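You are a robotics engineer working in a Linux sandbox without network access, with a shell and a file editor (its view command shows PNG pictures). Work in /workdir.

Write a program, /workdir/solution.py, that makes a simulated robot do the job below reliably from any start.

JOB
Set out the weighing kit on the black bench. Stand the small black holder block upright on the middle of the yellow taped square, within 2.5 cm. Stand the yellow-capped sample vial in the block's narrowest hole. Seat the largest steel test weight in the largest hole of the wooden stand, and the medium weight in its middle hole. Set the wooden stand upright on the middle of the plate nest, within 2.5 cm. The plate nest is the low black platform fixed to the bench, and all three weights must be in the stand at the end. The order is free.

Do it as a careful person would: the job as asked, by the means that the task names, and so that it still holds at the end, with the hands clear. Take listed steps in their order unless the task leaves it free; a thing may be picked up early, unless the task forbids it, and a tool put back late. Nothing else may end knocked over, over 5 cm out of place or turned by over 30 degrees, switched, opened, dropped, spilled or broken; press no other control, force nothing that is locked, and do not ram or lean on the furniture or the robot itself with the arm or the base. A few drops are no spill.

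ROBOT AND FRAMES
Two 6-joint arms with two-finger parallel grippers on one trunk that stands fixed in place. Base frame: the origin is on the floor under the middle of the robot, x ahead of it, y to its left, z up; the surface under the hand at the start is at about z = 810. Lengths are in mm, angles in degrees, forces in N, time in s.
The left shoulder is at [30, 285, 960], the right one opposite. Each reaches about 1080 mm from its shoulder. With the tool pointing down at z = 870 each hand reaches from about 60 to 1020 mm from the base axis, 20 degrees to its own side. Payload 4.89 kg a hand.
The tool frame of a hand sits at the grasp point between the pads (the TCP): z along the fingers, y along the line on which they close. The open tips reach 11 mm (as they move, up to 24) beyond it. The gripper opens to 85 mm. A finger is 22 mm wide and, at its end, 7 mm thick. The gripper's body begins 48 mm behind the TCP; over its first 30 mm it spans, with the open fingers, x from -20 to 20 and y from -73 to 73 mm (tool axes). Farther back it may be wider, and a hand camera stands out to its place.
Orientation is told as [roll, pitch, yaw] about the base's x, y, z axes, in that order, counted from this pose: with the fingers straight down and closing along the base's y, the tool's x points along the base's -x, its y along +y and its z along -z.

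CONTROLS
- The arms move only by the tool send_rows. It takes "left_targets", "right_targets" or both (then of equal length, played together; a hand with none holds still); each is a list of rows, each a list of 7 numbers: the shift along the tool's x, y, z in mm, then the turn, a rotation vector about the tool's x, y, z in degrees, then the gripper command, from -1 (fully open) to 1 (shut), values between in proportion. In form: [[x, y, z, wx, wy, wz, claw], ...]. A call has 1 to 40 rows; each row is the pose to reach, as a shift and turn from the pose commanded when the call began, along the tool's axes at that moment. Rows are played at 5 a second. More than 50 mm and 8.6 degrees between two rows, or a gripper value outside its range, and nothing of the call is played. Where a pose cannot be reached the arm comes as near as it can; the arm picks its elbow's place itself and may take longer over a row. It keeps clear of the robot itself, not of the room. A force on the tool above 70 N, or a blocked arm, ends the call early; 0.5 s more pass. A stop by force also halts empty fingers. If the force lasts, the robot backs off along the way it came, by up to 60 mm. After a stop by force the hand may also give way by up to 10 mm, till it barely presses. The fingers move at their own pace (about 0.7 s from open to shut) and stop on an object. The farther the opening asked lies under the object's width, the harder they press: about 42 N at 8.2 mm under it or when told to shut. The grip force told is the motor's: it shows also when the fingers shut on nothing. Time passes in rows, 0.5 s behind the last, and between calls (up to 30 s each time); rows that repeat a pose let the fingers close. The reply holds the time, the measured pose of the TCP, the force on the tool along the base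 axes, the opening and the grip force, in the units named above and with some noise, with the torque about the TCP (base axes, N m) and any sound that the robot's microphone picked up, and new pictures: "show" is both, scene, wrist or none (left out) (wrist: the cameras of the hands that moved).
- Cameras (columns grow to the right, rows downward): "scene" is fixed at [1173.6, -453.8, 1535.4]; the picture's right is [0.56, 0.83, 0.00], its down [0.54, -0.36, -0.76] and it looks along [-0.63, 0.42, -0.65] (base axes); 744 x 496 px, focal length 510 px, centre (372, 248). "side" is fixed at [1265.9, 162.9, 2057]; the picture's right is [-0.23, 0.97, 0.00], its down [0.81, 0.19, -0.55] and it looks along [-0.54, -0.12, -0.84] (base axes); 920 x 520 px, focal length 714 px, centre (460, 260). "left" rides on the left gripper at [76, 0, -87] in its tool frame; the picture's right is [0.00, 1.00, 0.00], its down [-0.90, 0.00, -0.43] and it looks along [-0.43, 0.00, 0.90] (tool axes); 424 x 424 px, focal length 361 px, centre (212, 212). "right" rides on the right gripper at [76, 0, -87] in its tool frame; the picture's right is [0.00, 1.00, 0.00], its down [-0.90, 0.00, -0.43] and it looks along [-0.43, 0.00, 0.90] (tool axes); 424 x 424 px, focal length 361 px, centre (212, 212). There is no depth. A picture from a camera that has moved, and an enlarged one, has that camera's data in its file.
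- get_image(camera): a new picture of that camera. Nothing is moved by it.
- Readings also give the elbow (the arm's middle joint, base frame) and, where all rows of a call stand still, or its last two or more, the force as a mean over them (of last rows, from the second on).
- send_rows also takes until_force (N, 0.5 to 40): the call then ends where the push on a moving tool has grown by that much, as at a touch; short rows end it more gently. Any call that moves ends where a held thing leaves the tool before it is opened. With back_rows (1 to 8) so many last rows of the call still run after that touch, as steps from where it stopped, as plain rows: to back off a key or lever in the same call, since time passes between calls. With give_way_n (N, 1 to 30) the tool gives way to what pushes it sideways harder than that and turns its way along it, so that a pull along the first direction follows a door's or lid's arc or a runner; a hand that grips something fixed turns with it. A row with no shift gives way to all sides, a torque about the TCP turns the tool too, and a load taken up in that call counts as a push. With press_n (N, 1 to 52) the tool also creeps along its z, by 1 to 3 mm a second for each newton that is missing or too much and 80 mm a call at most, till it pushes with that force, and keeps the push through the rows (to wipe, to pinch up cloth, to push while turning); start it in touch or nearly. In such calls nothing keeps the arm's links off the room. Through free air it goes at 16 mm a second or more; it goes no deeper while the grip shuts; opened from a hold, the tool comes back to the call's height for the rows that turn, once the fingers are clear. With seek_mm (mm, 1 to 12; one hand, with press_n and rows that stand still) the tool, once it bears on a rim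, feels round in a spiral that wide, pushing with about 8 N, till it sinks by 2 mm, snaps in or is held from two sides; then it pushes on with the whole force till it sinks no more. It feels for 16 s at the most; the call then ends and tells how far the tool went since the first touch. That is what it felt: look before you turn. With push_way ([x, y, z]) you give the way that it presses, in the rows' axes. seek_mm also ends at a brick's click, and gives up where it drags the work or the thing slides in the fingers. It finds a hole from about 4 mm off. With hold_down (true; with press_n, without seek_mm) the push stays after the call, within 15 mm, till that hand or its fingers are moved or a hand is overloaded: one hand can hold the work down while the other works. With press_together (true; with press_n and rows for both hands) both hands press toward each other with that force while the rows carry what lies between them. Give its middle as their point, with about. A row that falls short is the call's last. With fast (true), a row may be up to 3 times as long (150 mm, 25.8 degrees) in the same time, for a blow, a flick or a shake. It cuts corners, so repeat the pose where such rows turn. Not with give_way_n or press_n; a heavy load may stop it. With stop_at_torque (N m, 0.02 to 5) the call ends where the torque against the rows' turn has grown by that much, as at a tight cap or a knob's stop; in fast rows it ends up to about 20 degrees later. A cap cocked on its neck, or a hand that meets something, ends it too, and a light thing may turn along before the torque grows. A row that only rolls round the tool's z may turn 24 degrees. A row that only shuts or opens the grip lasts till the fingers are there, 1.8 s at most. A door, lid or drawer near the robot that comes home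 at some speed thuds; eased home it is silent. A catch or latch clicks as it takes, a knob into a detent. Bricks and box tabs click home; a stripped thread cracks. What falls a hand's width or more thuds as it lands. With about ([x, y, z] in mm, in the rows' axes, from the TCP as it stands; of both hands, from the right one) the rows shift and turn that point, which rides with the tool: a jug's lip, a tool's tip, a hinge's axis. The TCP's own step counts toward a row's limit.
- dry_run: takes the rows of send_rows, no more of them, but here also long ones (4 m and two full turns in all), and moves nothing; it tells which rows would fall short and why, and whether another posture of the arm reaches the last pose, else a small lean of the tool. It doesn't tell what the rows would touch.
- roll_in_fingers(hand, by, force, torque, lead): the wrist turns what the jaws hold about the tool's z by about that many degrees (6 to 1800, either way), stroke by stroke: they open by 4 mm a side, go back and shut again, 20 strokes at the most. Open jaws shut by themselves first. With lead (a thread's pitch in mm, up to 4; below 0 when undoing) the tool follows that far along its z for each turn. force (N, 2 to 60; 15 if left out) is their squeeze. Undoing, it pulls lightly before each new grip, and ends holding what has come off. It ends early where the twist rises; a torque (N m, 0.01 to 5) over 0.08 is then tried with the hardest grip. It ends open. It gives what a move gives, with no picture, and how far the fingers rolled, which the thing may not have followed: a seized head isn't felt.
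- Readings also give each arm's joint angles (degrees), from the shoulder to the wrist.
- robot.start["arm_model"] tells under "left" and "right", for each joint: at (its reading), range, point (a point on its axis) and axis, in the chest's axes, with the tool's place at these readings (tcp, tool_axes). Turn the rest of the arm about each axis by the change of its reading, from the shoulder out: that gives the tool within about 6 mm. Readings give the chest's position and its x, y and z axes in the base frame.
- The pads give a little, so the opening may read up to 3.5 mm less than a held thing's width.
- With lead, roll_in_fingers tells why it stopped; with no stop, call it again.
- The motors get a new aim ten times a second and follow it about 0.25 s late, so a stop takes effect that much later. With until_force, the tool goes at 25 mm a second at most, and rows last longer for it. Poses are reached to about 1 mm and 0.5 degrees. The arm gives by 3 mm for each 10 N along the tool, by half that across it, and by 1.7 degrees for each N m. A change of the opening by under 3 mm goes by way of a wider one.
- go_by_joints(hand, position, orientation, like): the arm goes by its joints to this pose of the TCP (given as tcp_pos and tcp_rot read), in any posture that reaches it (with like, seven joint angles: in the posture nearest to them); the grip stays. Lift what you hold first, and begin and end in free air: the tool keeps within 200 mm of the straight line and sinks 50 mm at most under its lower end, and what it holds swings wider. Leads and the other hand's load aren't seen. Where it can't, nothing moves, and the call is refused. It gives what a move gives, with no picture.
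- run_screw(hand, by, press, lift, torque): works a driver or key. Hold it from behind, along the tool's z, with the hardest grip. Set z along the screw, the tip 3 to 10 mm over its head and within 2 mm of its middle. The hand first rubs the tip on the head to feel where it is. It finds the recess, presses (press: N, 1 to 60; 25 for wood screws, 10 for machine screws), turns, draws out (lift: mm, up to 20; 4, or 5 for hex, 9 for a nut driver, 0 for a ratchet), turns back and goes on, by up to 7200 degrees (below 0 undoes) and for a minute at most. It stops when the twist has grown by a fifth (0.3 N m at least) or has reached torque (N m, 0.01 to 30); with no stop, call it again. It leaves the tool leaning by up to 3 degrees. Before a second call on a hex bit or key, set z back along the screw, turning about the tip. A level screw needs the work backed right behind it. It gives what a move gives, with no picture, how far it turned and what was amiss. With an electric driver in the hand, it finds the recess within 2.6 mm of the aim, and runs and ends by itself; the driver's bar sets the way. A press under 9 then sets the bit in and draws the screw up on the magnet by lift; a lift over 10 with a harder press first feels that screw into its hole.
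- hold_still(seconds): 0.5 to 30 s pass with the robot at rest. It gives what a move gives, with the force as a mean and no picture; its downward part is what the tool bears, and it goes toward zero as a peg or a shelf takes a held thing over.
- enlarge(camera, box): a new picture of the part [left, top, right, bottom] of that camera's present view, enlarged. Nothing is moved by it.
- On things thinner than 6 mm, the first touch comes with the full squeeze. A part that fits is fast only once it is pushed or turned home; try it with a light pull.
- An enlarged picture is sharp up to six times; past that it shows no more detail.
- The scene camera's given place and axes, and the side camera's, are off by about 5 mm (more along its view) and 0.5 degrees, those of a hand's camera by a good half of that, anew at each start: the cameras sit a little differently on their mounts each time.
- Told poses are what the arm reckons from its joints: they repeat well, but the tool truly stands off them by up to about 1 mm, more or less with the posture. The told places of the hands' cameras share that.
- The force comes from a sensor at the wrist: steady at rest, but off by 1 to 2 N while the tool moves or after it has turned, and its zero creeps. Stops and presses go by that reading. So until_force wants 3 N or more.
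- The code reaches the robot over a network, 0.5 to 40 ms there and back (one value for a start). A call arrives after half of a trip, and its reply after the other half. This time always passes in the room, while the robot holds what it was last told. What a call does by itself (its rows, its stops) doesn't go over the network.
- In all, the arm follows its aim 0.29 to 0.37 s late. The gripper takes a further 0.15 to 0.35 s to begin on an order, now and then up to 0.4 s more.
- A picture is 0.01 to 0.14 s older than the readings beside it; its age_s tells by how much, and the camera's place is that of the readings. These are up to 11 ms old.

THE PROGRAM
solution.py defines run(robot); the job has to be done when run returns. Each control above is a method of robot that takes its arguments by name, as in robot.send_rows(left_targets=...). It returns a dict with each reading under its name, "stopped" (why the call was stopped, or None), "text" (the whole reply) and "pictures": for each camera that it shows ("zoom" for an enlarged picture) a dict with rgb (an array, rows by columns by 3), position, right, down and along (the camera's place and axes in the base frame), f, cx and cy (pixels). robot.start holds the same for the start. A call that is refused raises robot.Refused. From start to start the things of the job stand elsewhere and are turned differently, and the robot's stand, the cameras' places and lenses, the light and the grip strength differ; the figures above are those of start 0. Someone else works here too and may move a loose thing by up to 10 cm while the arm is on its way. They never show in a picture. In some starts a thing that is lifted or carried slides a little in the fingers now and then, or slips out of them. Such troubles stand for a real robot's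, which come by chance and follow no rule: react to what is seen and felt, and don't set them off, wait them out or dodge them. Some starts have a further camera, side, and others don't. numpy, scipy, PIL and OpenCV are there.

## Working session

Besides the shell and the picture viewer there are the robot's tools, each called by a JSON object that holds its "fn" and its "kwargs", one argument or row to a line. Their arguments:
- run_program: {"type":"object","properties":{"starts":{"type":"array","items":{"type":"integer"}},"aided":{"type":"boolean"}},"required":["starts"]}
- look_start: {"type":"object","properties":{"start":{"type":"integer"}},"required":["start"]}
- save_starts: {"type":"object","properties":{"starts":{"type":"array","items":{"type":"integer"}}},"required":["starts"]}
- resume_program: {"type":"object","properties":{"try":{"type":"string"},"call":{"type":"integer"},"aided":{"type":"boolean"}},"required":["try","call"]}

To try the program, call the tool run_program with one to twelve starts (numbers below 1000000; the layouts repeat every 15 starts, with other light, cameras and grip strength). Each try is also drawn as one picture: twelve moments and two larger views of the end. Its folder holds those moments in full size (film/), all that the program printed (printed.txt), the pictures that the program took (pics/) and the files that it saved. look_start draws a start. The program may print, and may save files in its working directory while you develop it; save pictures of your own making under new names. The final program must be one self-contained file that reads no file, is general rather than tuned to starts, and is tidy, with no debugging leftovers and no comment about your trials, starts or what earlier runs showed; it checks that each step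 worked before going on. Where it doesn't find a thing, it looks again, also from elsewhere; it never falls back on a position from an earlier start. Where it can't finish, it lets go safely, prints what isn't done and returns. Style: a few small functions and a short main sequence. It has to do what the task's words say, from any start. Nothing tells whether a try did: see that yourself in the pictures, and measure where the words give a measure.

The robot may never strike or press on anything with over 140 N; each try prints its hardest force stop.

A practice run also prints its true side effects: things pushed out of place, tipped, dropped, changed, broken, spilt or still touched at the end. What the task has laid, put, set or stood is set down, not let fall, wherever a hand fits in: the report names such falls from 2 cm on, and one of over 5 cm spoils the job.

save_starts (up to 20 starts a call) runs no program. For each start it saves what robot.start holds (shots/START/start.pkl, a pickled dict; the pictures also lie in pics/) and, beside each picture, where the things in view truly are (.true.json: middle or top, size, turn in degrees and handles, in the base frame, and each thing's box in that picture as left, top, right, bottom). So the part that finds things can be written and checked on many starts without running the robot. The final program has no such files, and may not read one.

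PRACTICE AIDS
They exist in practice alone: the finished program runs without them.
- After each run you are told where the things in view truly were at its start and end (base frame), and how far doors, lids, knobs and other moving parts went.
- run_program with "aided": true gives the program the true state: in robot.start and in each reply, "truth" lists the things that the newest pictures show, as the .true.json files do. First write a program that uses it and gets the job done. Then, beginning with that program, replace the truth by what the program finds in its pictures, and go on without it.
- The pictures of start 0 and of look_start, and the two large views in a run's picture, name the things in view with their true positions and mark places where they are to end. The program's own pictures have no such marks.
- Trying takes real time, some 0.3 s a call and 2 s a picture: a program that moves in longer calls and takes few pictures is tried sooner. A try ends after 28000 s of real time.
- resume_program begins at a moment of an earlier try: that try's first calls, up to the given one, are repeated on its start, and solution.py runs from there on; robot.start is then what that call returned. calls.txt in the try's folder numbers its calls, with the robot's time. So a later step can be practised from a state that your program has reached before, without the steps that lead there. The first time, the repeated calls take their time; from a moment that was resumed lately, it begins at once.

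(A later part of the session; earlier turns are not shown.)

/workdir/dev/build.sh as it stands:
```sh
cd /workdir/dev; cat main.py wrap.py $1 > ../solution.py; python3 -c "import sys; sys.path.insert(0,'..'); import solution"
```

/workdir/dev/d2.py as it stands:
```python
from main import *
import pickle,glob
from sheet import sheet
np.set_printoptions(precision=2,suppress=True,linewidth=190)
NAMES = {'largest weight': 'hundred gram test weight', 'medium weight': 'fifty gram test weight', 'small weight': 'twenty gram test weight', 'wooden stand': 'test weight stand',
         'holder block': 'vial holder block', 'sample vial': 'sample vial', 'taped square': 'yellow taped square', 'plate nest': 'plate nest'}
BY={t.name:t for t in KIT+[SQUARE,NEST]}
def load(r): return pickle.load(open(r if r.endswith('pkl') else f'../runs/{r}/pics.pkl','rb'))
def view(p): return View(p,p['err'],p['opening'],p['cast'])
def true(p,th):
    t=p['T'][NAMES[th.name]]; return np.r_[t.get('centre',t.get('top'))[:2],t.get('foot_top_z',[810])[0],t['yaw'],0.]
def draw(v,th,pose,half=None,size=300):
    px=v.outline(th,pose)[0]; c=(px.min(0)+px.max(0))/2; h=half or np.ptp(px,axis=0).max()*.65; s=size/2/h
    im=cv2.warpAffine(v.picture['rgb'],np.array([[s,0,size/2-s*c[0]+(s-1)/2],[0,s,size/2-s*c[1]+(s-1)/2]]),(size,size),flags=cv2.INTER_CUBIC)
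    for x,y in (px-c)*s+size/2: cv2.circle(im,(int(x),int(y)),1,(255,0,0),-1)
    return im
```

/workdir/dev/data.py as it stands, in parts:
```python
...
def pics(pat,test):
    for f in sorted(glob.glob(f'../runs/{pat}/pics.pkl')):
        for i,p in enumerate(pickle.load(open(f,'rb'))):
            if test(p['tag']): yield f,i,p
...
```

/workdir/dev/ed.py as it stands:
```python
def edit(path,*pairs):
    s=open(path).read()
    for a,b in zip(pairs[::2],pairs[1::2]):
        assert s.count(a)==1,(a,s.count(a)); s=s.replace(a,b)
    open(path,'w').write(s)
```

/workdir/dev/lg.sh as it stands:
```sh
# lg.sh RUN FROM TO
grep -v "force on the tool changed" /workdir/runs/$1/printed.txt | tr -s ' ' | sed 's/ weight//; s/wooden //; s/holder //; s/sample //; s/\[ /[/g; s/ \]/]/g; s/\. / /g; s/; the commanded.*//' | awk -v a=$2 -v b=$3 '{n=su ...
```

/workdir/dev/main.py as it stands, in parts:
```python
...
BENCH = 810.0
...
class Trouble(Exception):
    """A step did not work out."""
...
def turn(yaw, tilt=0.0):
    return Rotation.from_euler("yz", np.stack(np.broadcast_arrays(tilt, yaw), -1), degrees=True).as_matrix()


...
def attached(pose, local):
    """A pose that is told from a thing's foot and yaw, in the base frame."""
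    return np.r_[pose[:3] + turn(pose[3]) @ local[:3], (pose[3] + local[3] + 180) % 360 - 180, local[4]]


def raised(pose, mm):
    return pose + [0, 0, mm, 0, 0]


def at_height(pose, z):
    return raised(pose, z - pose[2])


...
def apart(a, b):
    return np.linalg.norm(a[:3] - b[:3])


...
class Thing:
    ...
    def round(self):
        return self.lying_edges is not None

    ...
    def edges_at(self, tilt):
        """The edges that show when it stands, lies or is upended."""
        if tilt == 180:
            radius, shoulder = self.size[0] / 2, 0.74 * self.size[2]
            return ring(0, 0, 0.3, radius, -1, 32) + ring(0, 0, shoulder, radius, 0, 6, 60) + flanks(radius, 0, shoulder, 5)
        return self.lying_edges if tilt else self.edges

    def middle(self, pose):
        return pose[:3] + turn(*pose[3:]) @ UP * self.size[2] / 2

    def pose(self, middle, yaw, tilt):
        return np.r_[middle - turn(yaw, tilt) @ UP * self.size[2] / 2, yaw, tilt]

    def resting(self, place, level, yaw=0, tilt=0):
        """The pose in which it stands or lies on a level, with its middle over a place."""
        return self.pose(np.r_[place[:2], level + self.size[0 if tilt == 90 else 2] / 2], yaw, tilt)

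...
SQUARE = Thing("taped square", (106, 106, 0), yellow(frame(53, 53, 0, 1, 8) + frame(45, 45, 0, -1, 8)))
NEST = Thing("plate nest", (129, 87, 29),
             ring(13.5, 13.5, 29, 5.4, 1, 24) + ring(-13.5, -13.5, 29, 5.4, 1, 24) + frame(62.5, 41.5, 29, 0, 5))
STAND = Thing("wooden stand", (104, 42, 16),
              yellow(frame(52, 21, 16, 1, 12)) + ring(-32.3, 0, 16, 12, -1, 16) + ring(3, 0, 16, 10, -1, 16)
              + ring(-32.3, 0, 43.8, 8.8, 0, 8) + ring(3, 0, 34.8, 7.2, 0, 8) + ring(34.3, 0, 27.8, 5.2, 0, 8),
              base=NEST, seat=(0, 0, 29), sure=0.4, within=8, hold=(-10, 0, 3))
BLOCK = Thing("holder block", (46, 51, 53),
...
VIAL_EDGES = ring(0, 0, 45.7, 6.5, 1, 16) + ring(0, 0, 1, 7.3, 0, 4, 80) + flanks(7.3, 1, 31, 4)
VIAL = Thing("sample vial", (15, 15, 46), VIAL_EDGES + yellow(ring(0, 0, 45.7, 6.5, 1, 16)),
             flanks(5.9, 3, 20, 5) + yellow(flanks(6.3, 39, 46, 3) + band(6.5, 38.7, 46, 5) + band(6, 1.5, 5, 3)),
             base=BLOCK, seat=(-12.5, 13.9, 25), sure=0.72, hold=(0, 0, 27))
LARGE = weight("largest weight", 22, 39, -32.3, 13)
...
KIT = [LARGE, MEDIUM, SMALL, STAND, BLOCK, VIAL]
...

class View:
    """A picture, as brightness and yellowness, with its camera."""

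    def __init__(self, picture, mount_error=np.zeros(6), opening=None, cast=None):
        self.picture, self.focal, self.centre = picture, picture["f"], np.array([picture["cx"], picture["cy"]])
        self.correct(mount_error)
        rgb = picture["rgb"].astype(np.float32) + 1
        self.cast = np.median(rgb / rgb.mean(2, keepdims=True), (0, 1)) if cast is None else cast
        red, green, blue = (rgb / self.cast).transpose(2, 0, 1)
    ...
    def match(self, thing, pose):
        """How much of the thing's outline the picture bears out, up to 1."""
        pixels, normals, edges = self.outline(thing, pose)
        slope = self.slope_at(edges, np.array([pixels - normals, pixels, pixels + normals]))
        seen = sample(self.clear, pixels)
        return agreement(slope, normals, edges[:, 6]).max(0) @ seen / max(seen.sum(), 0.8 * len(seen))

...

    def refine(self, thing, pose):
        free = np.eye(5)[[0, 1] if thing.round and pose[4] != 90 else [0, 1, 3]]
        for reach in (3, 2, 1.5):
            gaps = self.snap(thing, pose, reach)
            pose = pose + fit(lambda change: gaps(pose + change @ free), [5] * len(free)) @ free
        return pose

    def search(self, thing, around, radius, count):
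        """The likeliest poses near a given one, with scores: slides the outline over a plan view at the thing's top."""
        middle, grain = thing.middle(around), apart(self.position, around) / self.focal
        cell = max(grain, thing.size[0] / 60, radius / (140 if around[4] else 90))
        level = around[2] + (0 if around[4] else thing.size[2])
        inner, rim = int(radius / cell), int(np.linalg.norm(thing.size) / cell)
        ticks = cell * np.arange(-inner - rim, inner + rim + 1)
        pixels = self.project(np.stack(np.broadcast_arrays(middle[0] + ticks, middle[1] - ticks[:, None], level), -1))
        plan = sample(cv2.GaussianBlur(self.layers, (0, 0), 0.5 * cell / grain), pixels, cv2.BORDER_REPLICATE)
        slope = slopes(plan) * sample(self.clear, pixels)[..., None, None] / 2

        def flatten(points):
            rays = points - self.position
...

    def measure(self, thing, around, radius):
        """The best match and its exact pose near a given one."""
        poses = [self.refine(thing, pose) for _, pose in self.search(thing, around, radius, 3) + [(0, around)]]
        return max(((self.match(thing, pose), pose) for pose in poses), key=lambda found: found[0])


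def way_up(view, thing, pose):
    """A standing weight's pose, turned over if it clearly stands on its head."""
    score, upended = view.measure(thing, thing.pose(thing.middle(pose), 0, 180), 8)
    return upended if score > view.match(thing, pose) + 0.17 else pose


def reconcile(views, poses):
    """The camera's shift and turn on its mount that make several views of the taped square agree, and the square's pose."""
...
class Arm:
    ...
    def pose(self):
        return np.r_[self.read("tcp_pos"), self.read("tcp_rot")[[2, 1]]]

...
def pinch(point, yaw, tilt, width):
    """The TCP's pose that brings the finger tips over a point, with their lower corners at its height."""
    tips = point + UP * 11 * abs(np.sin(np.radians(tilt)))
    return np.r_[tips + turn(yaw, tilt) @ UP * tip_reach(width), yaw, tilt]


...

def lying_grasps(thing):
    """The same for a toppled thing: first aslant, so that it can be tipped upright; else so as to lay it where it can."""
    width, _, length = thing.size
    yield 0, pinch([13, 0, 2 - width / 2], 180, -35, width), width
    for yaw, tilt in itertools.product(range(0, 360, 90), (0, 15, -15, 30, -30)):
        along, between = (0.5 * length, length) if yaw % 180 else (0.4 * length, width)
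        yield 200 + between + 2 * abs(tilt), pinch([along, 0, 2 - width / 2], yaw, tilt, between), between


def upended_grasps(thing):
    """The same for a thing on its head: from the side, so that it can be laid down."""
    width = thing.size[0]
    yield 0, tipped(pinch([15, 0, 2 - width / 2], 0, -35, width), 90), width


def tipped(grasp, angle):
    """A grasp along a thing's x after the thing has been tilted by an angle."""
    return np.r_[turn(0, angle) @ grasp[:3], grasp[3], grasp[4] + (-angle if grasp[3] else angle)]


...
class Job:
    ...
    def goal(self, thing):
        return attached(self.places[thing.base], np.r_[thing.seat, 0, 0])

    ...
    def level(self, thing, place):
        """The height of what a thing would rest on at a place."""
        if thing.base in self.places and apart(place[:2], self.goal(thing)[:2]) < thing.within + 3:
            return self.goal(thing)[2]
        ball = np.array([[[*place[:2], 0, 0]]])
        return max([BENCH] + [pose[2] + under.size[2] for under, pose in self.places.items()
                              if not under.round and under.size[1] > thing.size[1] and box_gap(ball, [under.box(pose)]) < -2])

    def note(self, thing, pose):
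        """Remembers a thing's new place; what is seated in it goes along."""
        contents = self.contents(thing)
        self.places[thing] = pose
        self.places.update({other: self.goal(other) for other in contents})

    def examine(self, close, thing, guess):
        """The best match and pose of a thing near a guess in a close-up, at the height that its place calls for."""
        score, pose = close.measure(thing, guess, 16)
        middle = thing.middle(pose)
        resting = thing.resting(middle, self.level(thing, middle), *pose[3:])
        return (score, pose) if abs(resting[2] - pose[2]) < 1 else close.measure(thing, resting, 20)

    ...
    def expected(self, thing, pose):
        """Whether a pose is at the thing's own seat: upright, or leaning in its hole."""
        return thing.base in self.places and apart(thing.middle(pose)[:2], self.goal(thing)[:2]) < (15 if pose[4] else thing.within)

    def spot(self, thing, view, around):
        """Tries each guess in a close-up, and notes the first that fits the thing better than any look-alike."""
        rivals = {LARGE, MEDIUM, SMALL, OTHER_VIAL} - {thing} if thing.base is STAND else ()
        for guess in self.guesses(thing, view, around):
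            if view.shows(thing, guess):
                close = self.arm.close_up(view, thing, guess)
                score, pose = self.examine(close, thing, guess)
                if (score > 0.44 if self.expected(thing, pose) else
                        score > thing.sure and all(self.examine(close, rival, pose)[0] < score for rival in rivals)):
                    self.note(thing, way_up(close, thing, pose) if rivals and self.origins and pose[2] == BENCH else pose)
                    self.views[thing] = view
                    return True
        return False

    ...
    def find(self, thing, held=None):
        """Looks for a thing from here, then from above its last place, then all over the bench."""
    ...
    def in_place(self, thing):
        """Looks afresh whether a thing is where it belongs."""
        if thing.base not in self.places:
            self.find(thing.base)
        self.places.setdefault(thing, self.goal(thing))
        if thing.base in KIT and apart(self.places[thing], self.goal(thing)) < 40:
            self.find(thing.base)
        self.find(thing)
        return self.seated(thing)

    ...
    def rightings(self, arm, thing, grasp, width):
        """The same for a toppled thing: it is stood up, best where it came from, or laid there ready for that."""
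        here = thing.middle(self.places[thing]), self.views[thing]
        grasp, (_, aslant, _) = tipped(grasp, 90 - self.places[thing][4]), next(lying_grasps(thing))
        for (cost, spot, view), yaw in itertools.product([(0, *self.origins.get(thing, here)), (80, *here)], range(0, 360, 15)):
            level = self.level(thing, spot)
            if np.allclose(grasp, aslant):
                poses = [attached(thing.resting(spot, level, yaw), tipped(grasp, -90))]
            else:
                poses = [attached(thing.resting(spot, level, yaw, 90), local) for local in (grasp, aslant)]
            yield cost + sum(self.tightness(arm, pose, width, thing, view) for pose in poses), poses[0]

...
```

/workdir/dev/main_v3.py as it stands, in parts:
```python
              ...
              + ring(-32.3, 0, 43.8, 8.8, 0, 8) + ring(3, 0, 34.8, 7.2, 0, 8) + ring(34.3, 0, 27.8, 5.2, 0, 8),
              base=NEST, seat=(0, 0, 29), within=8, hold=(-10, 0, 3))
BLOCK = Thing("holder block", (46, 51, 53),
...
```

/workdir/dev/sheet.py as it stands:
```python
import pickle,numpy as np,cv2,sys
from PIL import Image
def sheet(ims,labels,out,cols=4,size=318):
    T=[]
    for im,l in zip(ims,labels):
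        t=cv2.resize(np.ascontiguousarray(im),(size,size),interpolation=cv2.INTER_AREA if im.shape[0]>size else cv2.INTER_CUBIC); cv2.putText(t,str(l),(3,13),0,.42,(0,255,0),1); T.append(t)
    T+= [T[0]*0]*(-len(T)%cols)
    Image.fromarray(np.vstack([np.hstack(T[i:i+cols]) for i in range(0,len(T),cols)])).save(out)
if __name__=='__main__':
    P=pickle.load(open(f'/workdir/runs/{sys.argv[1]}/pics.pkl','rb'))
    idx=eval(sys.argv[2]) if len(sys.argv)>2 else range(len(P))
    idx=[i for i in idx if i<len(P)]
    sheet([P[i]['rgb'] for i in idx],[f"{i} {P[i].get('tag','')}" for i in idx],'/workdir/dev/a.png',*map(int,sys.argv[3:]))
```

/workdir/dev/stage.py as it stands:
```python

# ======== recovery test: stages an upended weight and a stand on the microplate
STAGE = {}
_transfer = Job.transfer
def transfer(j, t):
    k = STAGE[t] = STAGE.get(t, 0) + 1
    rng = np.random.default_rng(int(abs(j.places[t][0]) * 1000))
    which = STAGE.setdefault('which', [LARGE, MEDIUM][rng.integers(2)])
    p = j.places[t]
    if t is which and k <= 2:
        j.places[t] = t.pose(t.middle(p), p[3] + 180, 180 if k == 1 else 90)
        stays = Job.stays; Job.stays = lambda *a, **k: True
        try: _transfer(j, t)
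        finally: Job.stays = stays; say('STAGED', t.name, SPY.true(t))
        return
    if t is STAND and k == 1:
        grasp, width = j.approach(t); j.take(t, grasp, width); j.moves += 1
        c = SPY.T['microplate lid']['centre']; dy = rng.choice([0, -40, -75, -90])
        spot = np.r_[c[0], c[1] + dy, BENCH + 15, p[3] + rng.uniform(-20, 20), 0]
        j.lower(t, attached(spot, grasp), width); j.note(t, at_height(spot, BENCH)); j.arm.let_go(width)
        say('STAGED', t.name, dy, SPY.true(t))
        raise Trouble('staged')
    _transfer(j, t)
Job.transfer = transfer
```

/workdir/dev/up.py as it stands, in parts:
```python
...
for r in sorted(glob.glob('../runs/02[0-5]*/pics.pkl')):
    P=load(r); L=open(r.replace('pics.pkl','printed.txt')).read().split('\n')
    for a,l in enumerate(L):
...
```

View /workdir/runs/026_start47/film.png

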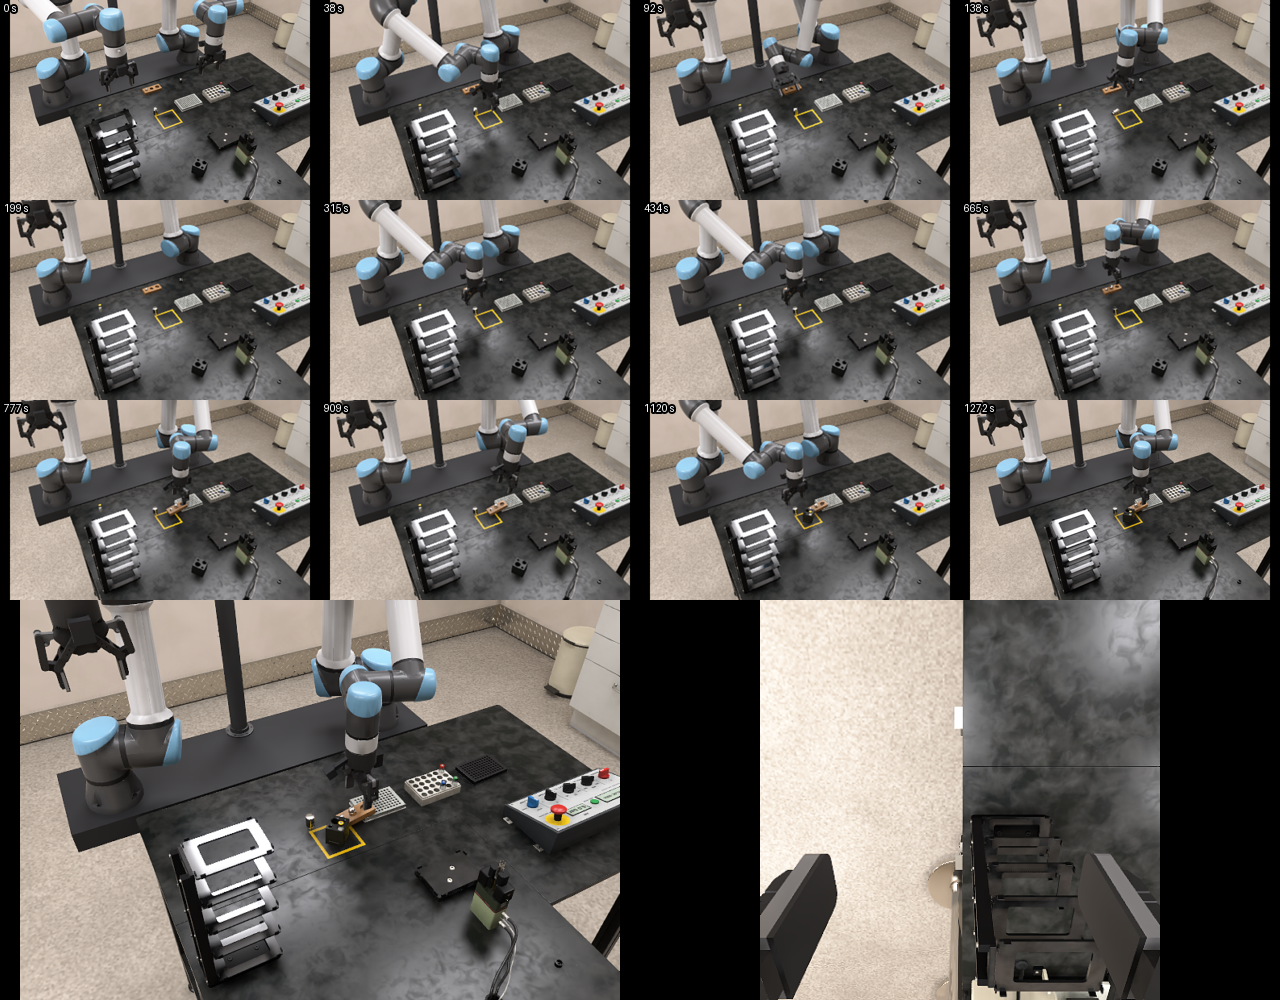

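```bash
cd /workdir/dev; sh lg.sh 026_start49 160 235 | grep -v "pic .* \(small\|medium\|largest\|other\)" | head -40; cat > up2.py <<'E'
from d2 import *
import re
for r,th,true0,lo,hi in (('026_start45',LARGE,(429,-64),49,66),('026_start46',LARGE,(420,-71),49,75),('026_start47',LARGE,(428,-3),49,110)):
    P=load(r); out=[]
    for i in range(lo,hi+1):
        p=P[i]
        if p['tag']!=th.name or apart(p['guess'][:2],np.array(true0))>12 or p['guess'][4]==90: continue
        v=view(p); s,pose=v.measure(th,th.resting(p['guess'],810),16)
        s2,p2=v.measure(th,th.pose(th.middle(pose),0,180),12)
        out.append('%d:%.2f/%.2f/%.0f'%(i,s,s2,apart(p2[:2],np.array(true0))))
    print(r,' '.join(out))
E
python up2.py
```

```text
[160 242s] STAGED stand -40 [412 201 825 -86 0.]
staged
[162 242s] pic 76 stand 0.33 [412.5 200.6 810 90.3 0.]
[163 242s] pic 77 stand 0.31 [412.5 201.3 810 275.6 0.]
[164 242s] pic 78 stand 0.39 [414.1 201.1 810 273.7 0.]
[164 242s] spot stand NO true [412 201 825 -86 0.]
[167 245s] pic 80 stand 0.47 [412.4 199 810 273 0.]
[167 245s] spot stand [412.4 199 810 273 0.] true [412 201 825 -86 0.]
[169 245s] spot largest [408.8 235.7 816 0 0.] true [409 232 831 15 0.]
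[171 245s] pic 84 stand 0.46 [412.6 199 810 273.4 0.]
[171 245s] spot stand [412.6 199 810 273.4 0.] true [412 201 825 -86 0.]
[173 245s] spot medium [411.4 198.3 816 0 0.] true [411 197 831 -108 0.]
[175 245s] pic 88 stand 0.45 [412.6 199.1 810 273.9 0.]
[175 245s] spot stand [412.6 199.1 810 273.9 0.] true [412 201 825 -86 0.]
[177 245s] spot small [414 166.1 816 0 0.] true [414 167 831 -86 0.]
[179 245s] pic 92 stand 0.47 [413.2 199 810 273.8 0.]
[179 245s] spot stand [413.2 199 810 273.8 0.] true [412 201 825 -86 0.]
[179 245s] PLAN stand left [412.6 209 835.3 -86.2 0.] [-10 0 25.3 0 0.]
[182 254s] pic 94 stand 0.32 [410.2 187 810 93.4 0.]
[183 254s] pic 95 stand 0.25 [456.3 108.9 810 90.4 0.]
[184 254s] pic 96 stand 0.26 [456.6 109.1 810 89.6 0.]
[184 254s] spot stand NO true [412 201 825 -86 0.]
[187 257s] pic 98 stand 0.39 [411.2 196.2 810 93.4 0.]
[188 257s] pic 99 stand 0.28 [458.3 100 810 89.6 0.]
[189 257s] pic 100 stand 0.28 [458.3 100 810 89.6 0.]
[189 257s] spot stand NO true [412 201 825 -86 0.]
[192 260s] pic 102 stand 0.44 [413.2 199 810 273.6 0.]
[192 260s] spot stand [413.2 199 810 273.6 0.] true [412 201 825 -86 0.]
[192 260s] PLAN stand left [412.6 209 835.3 -86.4 0.] [-10 0 25.3 0 0.]
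[195 262s] pic 104 stand 0.33 [410.2 186.8 810 93.4 0.]
[196 262s] pic 105 stand 0.26 [456.3 109 810 90 0.]
[197 262s] pic 106 stand 0.25 [456.4 109.1 810 89.7 0.]
[197 262s] spot stand NO true [412 201 825 -86 0.]
[200 265s] pic 108 stand 0.40 [411.7 202.2 810 271 0.]
[200 265s] spot stand [411.7 202.2 810 271 0.] true [412 201 825 -86 0.]
[200 265s] PLAN stand left [411.5 212.2 835.3 -89 0.] [-10 0 25.3 0 0.]
[203 267s] pic 110 stand 0.34 [410.1 186.6 810 93.4 0.]
[204 267s] pic 111 stand 0.24 [456.9 105.8 810 269.7 0.]
[205 267s] pic 112 stand 0.30 [456.9 105.5 810 269.6 0.]
[205 267s] spot stand NO true [412 201 825 -86 0.]
026_start45 49:0.67/0.96/1 51:0.59/0.92/1 53:0.57/0.94/1 54:0.57/0.94/1 56:0.54/0.70/1 60:0.60/0.78/1 62:0.55/0.93/1 64:0.60/0.71/1 66:0.73/0.78/2
026_start46 50:0.88/0.69/5 55:0.63/0.90/1 57:0.51/0.79/1 58:0.52/0.80/1 61:0.58/0.91/1 65:0.63/0.91/1 67:0.53/0.83/1 68:0.61/0.81/1
026_start47 49:0.66/0.93/1 51:0.53/0.89/1 52:0.53/0.87/1 54:0.56/0.76/1 57:0.65/0.78/0 59:0.52/0.82/1 61:0.60/0.73/1 63:0.47/0.83/0 65:0.60/0.71/1 67:0.50/0.83/0 69:0.62/0.73/1 71:0.49/0.84/0 73:0.59/0.72/1 75:0.59/0.71/0 77:0.51/0.84/1 79:0.59/0.72/0 81:0.53/0.85/1 83:0.57/0.73/1 86:0.66/0.78/0 88:0.49/0.81/0 90:0.60/0.71/0 92:0.52/0.85/0 94:0.58/0.70/1 96:0.48/0.84/0 98:0.60/0.72/1 100:0.59/0.73/1 102:0.52/0.84/1 104:0.62/0.71/0 106:0.47/0.82/0 108:0.60/0.73/1 110:0.50/0.82/0
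```

```bash
cd /workdir/dev; sh lg.sh 026_start49 160 1400 | grep -v "pic \|NO true\|PLAN" | awk '{k=$0; sub(/.*true/,"",k); n=$4; if (/spot/ && seen[n]==k) next; seen[n]=k; print}' | head -24; python - <<'E'
from d2 import *
for r in ('026_start49','026_start50'):
    last=None
    for i,p in enumerate(load(r)):
        T=p['T']; k=[(T[n]['centre'],T[n].get('tilt',0)) for n in ('microplate','microplate lid','test weight stand')]
        if k!=last: print(r[4:],i,p['n'],k)
        last=k
E
```

```text
[160 242s] STAGED stand -40 [412 201 825 -86 0.]
staged
[167 245s] spot stand [412.4 199 810 273 0.] true [412 201 825 -86 0.]
[169 245s] spot largest [408.8 235.7 816 0 0.] true [409 232 831 15 0.]
[173 245s] spot medium [411.4 198.3 816 0 0.] true [411 197 831 -108 0.]
[177 245s] spot small [414 166.1 816 0 0.] true [414 167 831 -86 0.]
the stand does not keep its place
[241 290s] grip 29.0 28.7 [434.1 155.4 913.7 -30.1 14.9]
the fingers did not get hold of the small
[252 300s] spot stand [413.4 203.8 810 271.5 0.] true [411 201 825 -86 0.]
[254 300s] spot small [414.8 164 816 0 0.] true [413 167 831 -86 0.]
[259 308s] grip 29.0 28.7 [421.1 144.2 913.3 -74.9 15.]
the fingers did not get hold of the small
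[268 319s] spot stand [413.3 198.8 810 92.5 0.] true [411 202 825 -86 0.]
[274 319s] spot small [413.6 167.3 826 0 0.] true [413 168 831 -86 0.]
no room to take the small
no room to take the small
no room to take the small
no room to take the small
no room to take the small
no room to take the small
no room to take the small
no room to take the small
the stand does not keep its place
start49 0 5 [([412.0, 240.0, 817.0], 0), ([412.0, 240.0, 823.0], 0), ([314.0, 85.0, 818.0], 0)]
start49 75 161 [([412.0, 240.0, 817.0], 0), ([412.0, 240.0, 823.0], 0), ([412.0, 201.0, 833.0], 0)]
start49 141 246 [([412.0, 240.0, 817.0], 0), ([412.0, 240.0, 823.0], 0), ([411.0, 201.0, 833.0], 0)]
start49 151 266 [([411.0, 246.0, 817.0], 0), ([411.0, 245.0, 823.0], 0), ([411.0, 202.0, 833.0], 0)]
start49 567 832 [([413.0, 286.0, 817.0], 0), ([412.0, 267.0, 832.0], 12), ([415.0, 199.0, 828.0], 12)]
start49 681 981 [([420.0, 585.0, 817.0], 0), ([412.0, 267.0, 832.0], 12), ([415.0, 199.0, 828.0], 12)]
start49 687 988 [([413.0, 286.0, 817.0], 0), ([412.0, 267.0, 832.0], 12), ([415.0, 199.0, 828.0], 12)]
start49 691 1000 [([413.0, 286.0, 817.0], 0), ([412.0, 266.0, 831.0], 11), ([415.0, 198.0, 828.0], 11)]
start49 984 1394 [([413.0, 287.0, 817.0], 0), ([413.0, 266.0, 831.0], 11), ([415.0, 196.0, 828.0], 11)]
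start50 0 5 [([492.0, 314.0, 817.0], 0), ([492.0, 314.0, 823.0], 0), ([368.0, 148.0, 818.0], 0)]
start50 71 163 [([493.0, 314.0, 817.0], 0), ([493.0, 314.0, 823.0], 0), ([492.0, 274.0, 833.0], 0)]
start50 111 223 [([493.0, 314.0, 817.0], 0), ([493.0, 314.0, 823.0], 0), ([491.0, 274.0, 833.0], 0)]
start50 166 298 [([493.0, 323.0, 817.0], 0), ([493.0, 322.0, 823.0], 0), ([491.0, 274.0, 833.0], 0)]
start50 175 316 [([496.0, 358.0, 817.0], 0), ([495.0, 347.0, 827.0], 5), ([494.0, 277.0, 832.0], 5)]
start50 186 398 [([498.0, 363.0, 817.0], 0), ([498.0, 346.0, 832.0], 12), ([496.0, 276.0, 828.0], 12)]
```

```bash
cd /workdir/dev; cat > up3.py <<'E'
from d2 import *
for r,lo,hi,step in (('026_start45',100,160,2),('026_start47',270,420,6),('026_start49',76,140,4),('026_start49',567,990,14),('026_start50',186,600,14)):
    P=load(r); out=[]
    idx=[i for i in range(lo,min(hi,len(P))) if P[i]['tag']==STAND.name][::step]
    for i in idx:
        p=P[i]; v=view(p); t=true(p,STAND)
        if r[-2:]!='47' and apart(p['guess'][:2],t[:2])>25: continue
        s,pose=v.measure(STAND,at_height(p['guess'],810),16)
        f=[(s,pose)]+[v.measure(STAND,raised(pose,h),16) for h in (8,15)]
        b=max(f,key=lambda x:x[0])[1]
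        out.append('%s|%.0f,%.0f'%('/'.join('%.0f'%(100*x[0]) for x in f),apart(b[:2],t[:2]),(b[3]-t[3]+180)%360-180))
    print(r[4:],' '.join(out))
E
python up3.py
```

```text
start45 40/55/73|1,0 40/67/75|1,0 44/57/75|0,0 47/51/53|1,-1 36/50/37|1,1 41/52/39|1,0 65/42/23|0,0
start47 78/56/33|1,0 34/28/33|204,179 46/62/47|210,-1 31/39/37|210,1 44/60/61|210,1 28/37/38|211,1 33/32/34|211,0 20/20/20|225,89 32/40/41|211,1 23/20/22|233,86 29/31/32|211,0 43/56/61|210,0 30/36/42|211,1 44/59/54|210,-0
start49 33/49/66|1,-0 46/52/75|0,-0 43/53/76|0,-1
start49 39/53/52|2,0 45/47/53|2,-0
start50 38/48/44|1,-1 37/29/38|2,-0 44/41/52|2,-1 35/38/29|2,-2 34/46/44|1,-2 43/59/55|0,0 47/59/55|0,-0 44/54/56|1,-1 44/59/54|0,-1 43/59/53|0,0 36/43/34|1,-1
```

```bash
cd /workdir/dev; cat > e.py <<'E'
from ed import edit
edit('main.py',
'seat=(0, 0, 29), sure=0.4, within=8','seat=(0, 0, 29), within=8',
'return self.lying_edges if tilt else self.edges','return self.lying_edges if tilt == 90 else self.edges',
'''    def refine(self, thing, pose):
        free = np.eye(5)[[0, 1] if thing.round and pose[4] != 90 else [0, 1, 3]]
''','''    def refine(self, thing, pose, loosely=False):
        free = np.eye(5)[range(5) if loosely else [0, 1] if thing.round and pose[4] != 90 else [0, 1, 3]]
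''',
'''        poses = [self.refine(thing, pose) for _, pose in self.search(thing, around, radius, 3) + [(0, around)]]
        return max(((self.match(thing, pose), pose) for pose in poses), key=lambda found: found[0])
''','''        poses = [self.refine(thing, pose, loosely) for _, pose in self.search(thing, around, radius, 3) + [(0, around)]]
        return max(((self.match(thing, pose), pose) for pose in poses), key=lambda found: found[0])

    def reconsider(self, thing, score, pose):
        """A clearly better match for a thing that may have fallen: on its head, or propped on something low."""
        if thing.round:
            odd_score, odd = self.measure(thing, thing.pose(thing.middle(pose), 0, 180), 12)
        else:
            odd_score, odd = self.measure(thing, raised(pose, 11), 16, loosely=True)
            odd[4] = 0
        return (odd_score, odd) if odd_score > score + 0.15 else (score, pose)
''',
'def measure(self, thing, around, radius):','def measure(self, thing, around, radius, loosely=False):',
'''def way_up(view, thing, pose):
    """A standing weight's pose, turned over if it clearly stands on its head."""
    score, upended = view.measure(thing, thing.pose(thing.middle(pose), 0, 180), 8)
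    return upended if score > view.match(thing, pose) + 0.17 else pose


''','',
)
E
python e.py; cat > up3.py <<'E'
from d2 import *
for r,lo,hi,step in (('026_start45',100,160,2),('026_start47',270,420,6),('026_start49',76,140,2),('026_start49',567,990,7),('026_start50',186,600,14)):
    P=load(r); out=[]
    idx=[i for i in range(lo,min(hi,len(P))) if P[i]['tag']==STAND.name][::step]
    for i in idx:
        p=P[i]; v=view(p); t=true(p,STAND)
        if r[-2:]!='47' and apart(p['guess'][:2],t[:2])>25: continue
        s,pose=v.measure(STAND,at_height(p['guess'],810),16)
        s2,b=v.measure(STAND,raised(pose,11),16,True)
        out.append('%.0f/%.0f|%.0f,%.0f,z%.0f,t%.0f'%(100*s,100*s2,apart(b[:2],t[:2]),(b[3]-t[3]+180)%360-180,b[2]-810,b[4]))
    print(r[4:],' '.join(out))
E
python up3.py; cat > up4.py <<'E'
from d2 import *
import re,collections
res=collections.defaultdict(list)
for r in sorted(glob.glob('../runs/02[2456]*/pics.pkl')):
    if '026_start47' in r: continue
    P=load(r); seen=set()
    for l in open(r.replace('pics.pkl','printed.txt')):
        m=re.search(r'pic (\d+) (\w+ \w+) (\S+) \[([^]]*)\]',l)
        if not m or m[2] not in BY or P[int(m[1])]['tag']!=m[2] or m[2] in ('sample vial','plate nest'): continue
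        pose=np.array(m[4].split(),float); th=BY[m[2]]; p=P[int(m[1])]
        if pose[2]!=810 or NAMES[th.name] not in p['T']: continue
        key=(th.name,*(pose[:2]//8))
        if key in seen: continue
        seen.add(key)
        off=apart(pose[:2],true(p,th)[:2])>25
        if not off and th.round: continue
        s,b=view(p).reconsider(th,-1,pose); t=p['T'][NAMES[th.name]]
        res[th.name,off].append((round(float(s if off else s-float(m[3])),2),float(m[3]),r[8:19],int(m[1]),t.get('tilt',0),t['foot_top_z'][0]))
for k,v in res.items(): print(k,len(v),sorted(v,reverse=True)[:6])
E
timeout 560 python up4.py
```

```text
start45 40/73|1,0,z15,t1 40/76|1,0,z15,t1 44/74|0,0,z15,t-0 47/62|1,-1,z9,t2 36/44|1,1,z12,t2 41/53|1,0,z10,t4 65/53|1,1,z5,t-0
start47 78/68|1,0,z4,t1 34/39|205,-1,z11,t4 46/61|209,-1,z11,t-0 31/39|212,-1,z10,t1 44/69|210,-0,z9,t6 28/38|212,-1,z10,t1 33/55|211,-0,z11,t5 20/20|227,-89,z12,t-3 32/41|212,-1,z9,t1 23/21|227,-90,z11,t-1 29/31|212,1,z13,t-1 43/68|210,-0,z9,t5 30/37|212,-1,z10,t1 44/67|210,-0,z9,t6
start49 33/64|1,-0,z14,t-0 39/66|1,-0,z15,t1 46/74|0,-1,z14,t1 47/75|0,-0,z14,t1 39/83|0,-1,z15,t0 33/72|1,-0,z14,t0 34/70|0,-0,z14,t-0 34/67|1,-1,z14,t-0 33/70|0,-0,z15,t-0 41/78|0,-0,z15,t0 43/77|0,-1,z15,t0
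start49 39/61|2,0,z9,t2 36/40|4,-0,z14,t2 45/56|1,-1,z12,t1 44/51|1,-0,z10,t1
start50 38/58|1,-0,z8,t3 37/36|2,-1,z13,t0 44/48|1,0,z9,t2 35/46|1,-3,z10,t2 34/51|1,-0,z11,t-0 43/63|1,0,z10,t4 47/58|1,-1,z10,t1 44/63|1,-0,z9,t4 44/62|1,-0,z9,t5 43/61|1,-0,z9,t4 36/53|1,-0,z11,t-0
('holder block', np.True_) 298 [(0.41, 0.38, '026_start46', 45, 0, 810.0), (0.41, 0.33, '022_start33', 25, 0, 810.0), (0.41, 0.32, '022_start33', 24, 0, 810.0), (0.4, 0.32, '022_start35', 16, 0, 810.0), (0.4, 0.31, '022_start32', 378, 0, 810.0), (0.39, 0.33, '026_start50', 16, 0, 810.0)]
('largest weight', np.True_) 198 [(0.62, 0.59, '022_start33', 183, 21, 815.0), (0.43, 0.41, '024_start40', 19, 0, 810.0), (0.43, 0.4, '026_start49', 761, 11, 830.0), (0.43, 0.37, '025_start27', 58, 90, 807.0), (0.42, 0.41, '026_start49', 840, 11, 830.0), (0.42, 0.39, '025_start14', 23, 0, 810.0)]
('wooden stand', np.False_) 86 [(0.41, 0.3, '026_start50', 95, 0, 825.0), (0.39, 0.43, '026_start50', 98, 0, 825.0), (0.38, 0.33, '026_start50', 119, 0, 825.0), (0.38, 0.32, '026_start49', 94, 0, 825.0), (0.37, 0.31, '026_start50', 176, 5, 819.0), (0.33, 0.4, '026_start45', 131, 0, 825.0)]
('holder block', np.False_) 104 [(0.56, 0.33, '022_start30', 348, 0, 810.0), (0.11, 0.33, '022_start31', 181, 0, 810.0), (0.07, 0.71, '024_start40', 44, 0, 810.0), (0.01, 0.96, '022_start34', 33, 0, 810.0), (0.01, 0.95, '026_start46', 147, 0, 810.0), (0.01, 0.95, '024_start44', 46, 0, 810.0)]
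('medium weight', np.True_) 15 [(0.37, 0.29, '026_start50', 383, 12, 823.0), (0.36, 0.33, '026_start50', 372, 12, 823.0), (0.35, 0.25, '026_start50', 382, 12, 823.0), (0.34, 0.31, '026_start50', 371, 12, 823.0), (0.32, 0.27, '026_start50', 539, 12, 823.0), (0.28, 0.26, '024_start42', 12, 0, 810.0)]
('wooden stand', np.True_) 78 [(0.46, 0.28, '022_start32', 324, 10, 810.0), (0.42, 0.35, '022_start34', 107, 90, 810.0), (0.41, 0.34, '022_start34', 583, 90, 810.0), (0.4, 0.29, '022_start32', 204, 10, 810.0), (0.38, 0.35, '022_start32', 433, 10, 810.0), (0.38, 0.3, '022_start34', 108, 90, 810.0)]
('small weight', np.True_) 3 [(0.46, 0.41, '026_start49', 157, 0, 831.0), (0.4, 0.32, '026_start49', 158, 0, 831.0), (0.26, 0.28, '026_start50', 706, 59, 821.0)]
```

```bash
cd /workdir/dev; cat > e.py <<'E'
from ed import edit
edit('main.py',
'''        if thing.round:
            odd_score, odd = self.measure(thing, thing.pose(thing.middle(pose), 0, 180), 12)
        else:
            odd_score, odd = self.measure(thing, raised(pose, 11), 16, loosely=True)
            odd[4] = 0
''','''        if thing.round:
            odd_score, odd = self.measure(thing, thing.pose(thing.middle(pose), 0, 180), 12)
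        else:
            odd_score, odd = likeliest(self.measure(thing, pose + [0, 0, 11, 0, lean], 16, loosely=True) for lean in (0, -10, 10))
            odd[4] = 0
''',
'''        return max(((self.match(thing, pose), pose) for pose in poses), key=lambda found: found[0])
''','''        return likeliest((self.match(thing, pose), pose) for pose in poses)
''',
'''class View:''','''def likeliest(matches):
    return max(matches, key=lambda match: match[0])


class View:''',
'radius / (140 if around[4] else 90)','radius / (140 if around[4] == 90 else 90)',
'level = around[2] + (0 if around[4] else thing.size[2])','level = around[2] + (thing.size[2] if around[4] < 90 else 0)',
)
E
python e.py; sed -i 's/s2,b=v.measure(STAND,raised(pose,11),16,True)/s2,b=v.reconsider(STAND,-1,pose)/; s/,t%.0f.%(/\x27%(/; s/,b\[4\]))/))/' up3.py; time python up3.py
```

```text
start45 40/73|1,0,z15 40/76|1,0,z15 44/74|0,0,z15 47/76|3,-1,z9 36/62|2,1,z7 41/60|1,1,z8 65/53|1,1,z5
start47 78/78|1,0,z-0 34/61|205,-2,z10 46/71|210,-1,z11 31/70|211,-0,z11 44/80|211,-0,z10 28/72|211,-0,z10 33/72|211,-0,z11 20/24|232,-90,z8 32/68|211,-0,z11 23/21|227,-90,z11 29/70|211,-0,z11 43/81|210,-0,z11 30/70|211,-0,z11 44/79|210,-0,z10
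start49 33/64|1,-0,z14 39/66|1,-0,z15 46/74|0,-1,z14 47/75|0,-0,z14 39/83|0,-1,z15 33/72|1,-0,z14 34/70|0,-0,z14 34/67|1,-1,z14 33/70|0,-0,z15 41/78|0,-0,z15 43/77|0,-1,z15
start49 39/83|2,0,z10 36/57|2,1,z12 45/81|2,-1,z11 44/81|2,-1,z11
start50 38/73|1,-0,z10 37/46|1,0,z10 44/71|1,-0,z12 35/63|1,-0,z10 34/69|1,-0,z10 43/73|1,-0,z11 47/73|1,-0,z11 44/73|1,-0,z11 44/70|1,-0,z11 43/72|1,-0,z12 36/71|1,-0,z10
real	0m47.786s
user	0m42.997s
sys	0m2.201s
```

```bash
cd /workdir/dev; cat > e.py <<'E'
from ed import edit
edit('main.py',
'''                score, pose = self.examine(close, thing, guess)
                if (score > 0.44 if self.expected(thing, pose) else
                        score > thing.sure and all(self.examine(close, rival, pose)[0] < score for rival in rivals)):
                    self.note(thing, way_up(close, thing, pose) if rivals and self.origins and pose[2] == BENCH else pose)
''','''                score, pose = _, plain = self.examine(close, thing, guess)
                if thing in self.origins and thing is not VIAL and pose[2] == BENCH:
                    score, pose = close.reconsider(thing, score, pose)
                if (score > 0.44 if self.expected(thing, pose) else
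                        score > thing.sure and all(self.examine(close, rival, plain)[0] < score for rival in rivals)):
                    self.note(thing, pose)
''',
'''        if thing.base not in self.places:
            self.find(thing.base)
        self.places.setdefault(thing, self.goal(thing))
        if thing.base in KIT and apart(self.places[thing], self.goal(thing)) < 40:
            self.find(thing.base)
        self.find(thing)
''','''        base = thing.base
        if base not in self.places:
            self.find(base)
        self.places.setdefault(thing, self.goal(thing))
        if base in KIT and apart(self.places[thing], self.goal(thing)) < 40:
            self.find(base)
        if base in KIT and self.places[base][2] > self.level(base, self.places[base]) + 3:
            raise Trouble(f"the {base.name} is propped on something")
        self.find(thing)
''',
)
edit('stage.py', "    if t is which and k <= 2:\n", "    if t is which and k <= 2 and p[4] == 90 * (k - 1):\n        j.origins.setdefault(t, (p, j.views[t]))\n")
E
python e.py; sh lg.sh 026_start48 60 69 | grep -v "pic "; sh lg.sh 026_start49 84 92 | grep -v "pic "; sh lg.sh 026_start50 86 92 | grep -v "pic ";  sh lg.sh 026_start46 116 260 | grep -v "pic \|grip\|TRAVEL\|^stopped"
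```

```text
[60 77s] spot block [786.7 -49.3 810 194.7 0.] true [787 -50 810 -167 0.]
[64 82s] spot largest [316.8 -163.6 810 0 0.] true [317 -164 810 -162 0.]
[64 82s] PLAN largest right [299.6 -163.6 848 -180 55.] [17.3 0 -1 0 55.]
[67 96s] TRAVEL right [255.1 -169 918.4 175.2 53.4] [250.4 -163.6 908 -180 55.] [59.5 3 0 158.9 192.5 136.2 -129.1] ["ri
[67 96s] STAGED largest [317 -164 810 -162 0.]
the right arm fell short
[69 96s] spot largest [313.8 -163.3 849 0 180.] true [317 -164 810 -162 0.]
[69 96s] PLAN largest right [306.4 -163.3 846.8 0 -35.] [27 -0 17.3 180 -35.]
[84 129s] spot stand [313.9 83.9 810 270.1 0.] true [314 85 810 -90 0.]
[86 129s] spot largest [313.1 115.5 816 -89.9 0.] true [313 117 816 12 0.]
[90 132s] spot medium [228 174 810 0 0.] true [228 175 810 -32 0.]
[90 132s] STAGED medium [228 175 810 -32 0.]
no room to take the medium
[87 134s] spot stand [368.6 147.7 810 270.1 0.] true [368 148 810 -90 0.]
[89 134s] spot largest [368.8 179.6 816 -89.9 0.] true [368 180 816 -67 0.]
[91 134s] spot medium [329.6 227.7 810 0 0.] true [329 228 810 -17 0.]
[91 134s] STAGED medium [329 228 810 -17 0.]
no room to take the medium
[116 198s] spot largest NO true [420 -71 810 81 180.]
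[121 201s] spot largest NO true [420 -71 810 81 180.]
[124 204s] spot largest [420.8 -70.1 810 0 0.] true [420 -71 810 81 180.]
[124 204s] PLAN largest right [420.8 -70.1 847.4 0 0.] [0 0 37.4 0 0.]
[128 208s] spot largest [423.4 -70.2 810 0 0.] true [420 -71 810 81 180.]
[137 224s] spot stand [272.1 -8 810 269.8 0.] true [272 -8 810 -90 0.]
[142 234s] ENTER largest right [0 0.] yaw [89.8 0.] base yaw 270
[144 237s] LOWERED largest off [-0.4 0.2 0.6] open 21.6 26.7 F [0 0 -0.9] true [272 21 816 171 180.]
[149 242s] spot stand [271.9 -8.2 810 269.8 0.] true [272 -8 810 -90 0.]
[151 242s] spot largest [271.7 25.9 816 0 0.] true [272 21 816 171 178.]
[155 245s] spot medium [351.3 152.5 810 0 0.] true [351 152 810 88 0.]
[155 245s] PLAN medium left [351.3 152.5 846.5 0 0.] [0 0 36.5 0 0.]
[159 257s] spot medium [352.2 151.3 810 0 0.] true [351 152 810 88 0.]
[166 272s] stop: stopped in row 9 (left hand): the held thing left the tool
[172 277s] spot medium [334 118.2 810 0 0.] true [333 119 810 101 0.]
[172 277s] PLAN medium left [334 118.2 846.5 0 0.] [0 0 36.5 0 0.]
[175 282s] spot medium [334.3 118.7 810 0 0.] true [333 119 810 101 0.]
[184 297s] spot stand [272.7 -9.5 810 270.1 0.] true [272 -8 810 -90 0.]
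[189 307s] ENTER medium left [0 0.] yaw [90.1 0.] base yaw 270
[191 310s] LOWERED medium off [-0.3 -0.2 -0.2] open 17.6 26.0 F [0.4 -0.3 0.2] true [272 -12 816 -168 0.]
[196 316s] spot stand [272.7 -9.7 810 270 0.] true [272 -8 810 -90 0.]
[198 316s] spot medium [272.8 -13.3 816 -90 0.] true [272 -12 816 -168 0.]
[200 316s] spot stand [272.7 -9.6 810 270 0.] true [272 -8 810 -90 0.]
[202 316s] spot small [272.9 -43.3 816 0 0.] true [272 -42 816 -90 0.]
[204 316s] spot stand [272.8 -9.7 810 270 0.] true [272 -8 810 -90 0.]
[204 316s] PLAN stand left [272.7 0.3 835.3 -90 0.] [-10 0 25.3 0 0.]
[207 324s] spot stand [272.8 -9.8 810 270.1 0.] true [272 -8 810 -90 0.]
[213 334s] stop: stopped in row 10 (left hand): the held thing left the tool
the stand was not lifted
[217 336s] spot stand [275.2 -8.9 810 264.8 0.] true [275 -8 810 -95 0.]
[222 336s] spot largest [287.5 19.2 837 172.7 90.] true [272 22 815 148 113.]
[222 336s] PLAN largest left [268.2 21.6 850.8 82.7 0.] [19.5 0 13.8 270 0.]
[225 344s] spot largest [287.3 19.3 837 175.4 90.] true [272 22 815 148 113.]
[237 371s] LOWERED largest off [-0 0.1 7.5] open 42.9 32.2 F [0 -0.5 1.3] true [423 -69 806 156 116.]
[243 376s] spot largest [404.7 -66.8 821 1.3 90.] true [423 -67 810 92 90.]
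[243 376s] PLAN largest left [431.6 -66.2 838.3 -178.7 -35.] [27 -0 17.3 180 -35.]
[246 384s] spot largest [404.5 -68.7 821 2.3 90.] true [423 -67 810 92 90.]
[257 418s] LOWERED largest off [0.3 -0.6 -0.8] open 21.9 25.5 F [0.3 0 0.7] true [422 -71 810 15 0.]
```

```bash
cd /workdir/dev; cat > e.py <<'E'
from ed import edit
edit('main.py',
'''def lying_grasps(thing):''','''def aslant(thing, yaw=180):
    """A grasp on a lying thing by which it can be tipped through a right angle."""
    return pinch([13, 0, 2 - thing.size[0] / 2], yaw, -35, thing.size[0])


def tipped(grasp, angle):
    """Such a grasp once the thing has been tipped onto its foot (-90) or its head (90)."""
    return np.r_[turn(0, angle) @ grasp[:3], grasp[3], grasp[4] + 90]


def lying_grasps(thing):''',
'yield 0, pinch([13, 0, 2 - width / 2], 180, -35, width), width','yield 0, aslant(thing), width',
'''    width = thing.size[0]
    yield 0, tipped(pinch([15, 0, 2 - width / 2], 0, -35, width), 90), width


def tipped(grasp, angle):
    """A grasp along a thing's x after the thing has been tilted by an angle."""
    return np.r_[turn(0, angle) @ grasp[:3], grasp[3], grasp[4] + (-angle if grasp[3] else angle)]
''','''    for yaw in range(0, 360, 15):
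        yield 0, attached(np.r_[0, 0, 0, yaw], tipped(aslant(thing, 0), 90)), thing.size[0]
''',
'''        grasp, (_, aslant, _) = tipped(grasp, 90 - self.places[thing][4]), next(lying_grasps(thing))
''','''        if self.places[thing][4] == 180:
            grasp = aslant(thing, 0)
''',
'if np.allclose(grasp, aslant):','if np.allclose(grasp, aslant(thing)):',
'for local in (grasp, aslant)]','for local in (grasp, aslant(thing))]',
)
E
python e.py; sh build.sh stage.py
```

```text
(no output)
```

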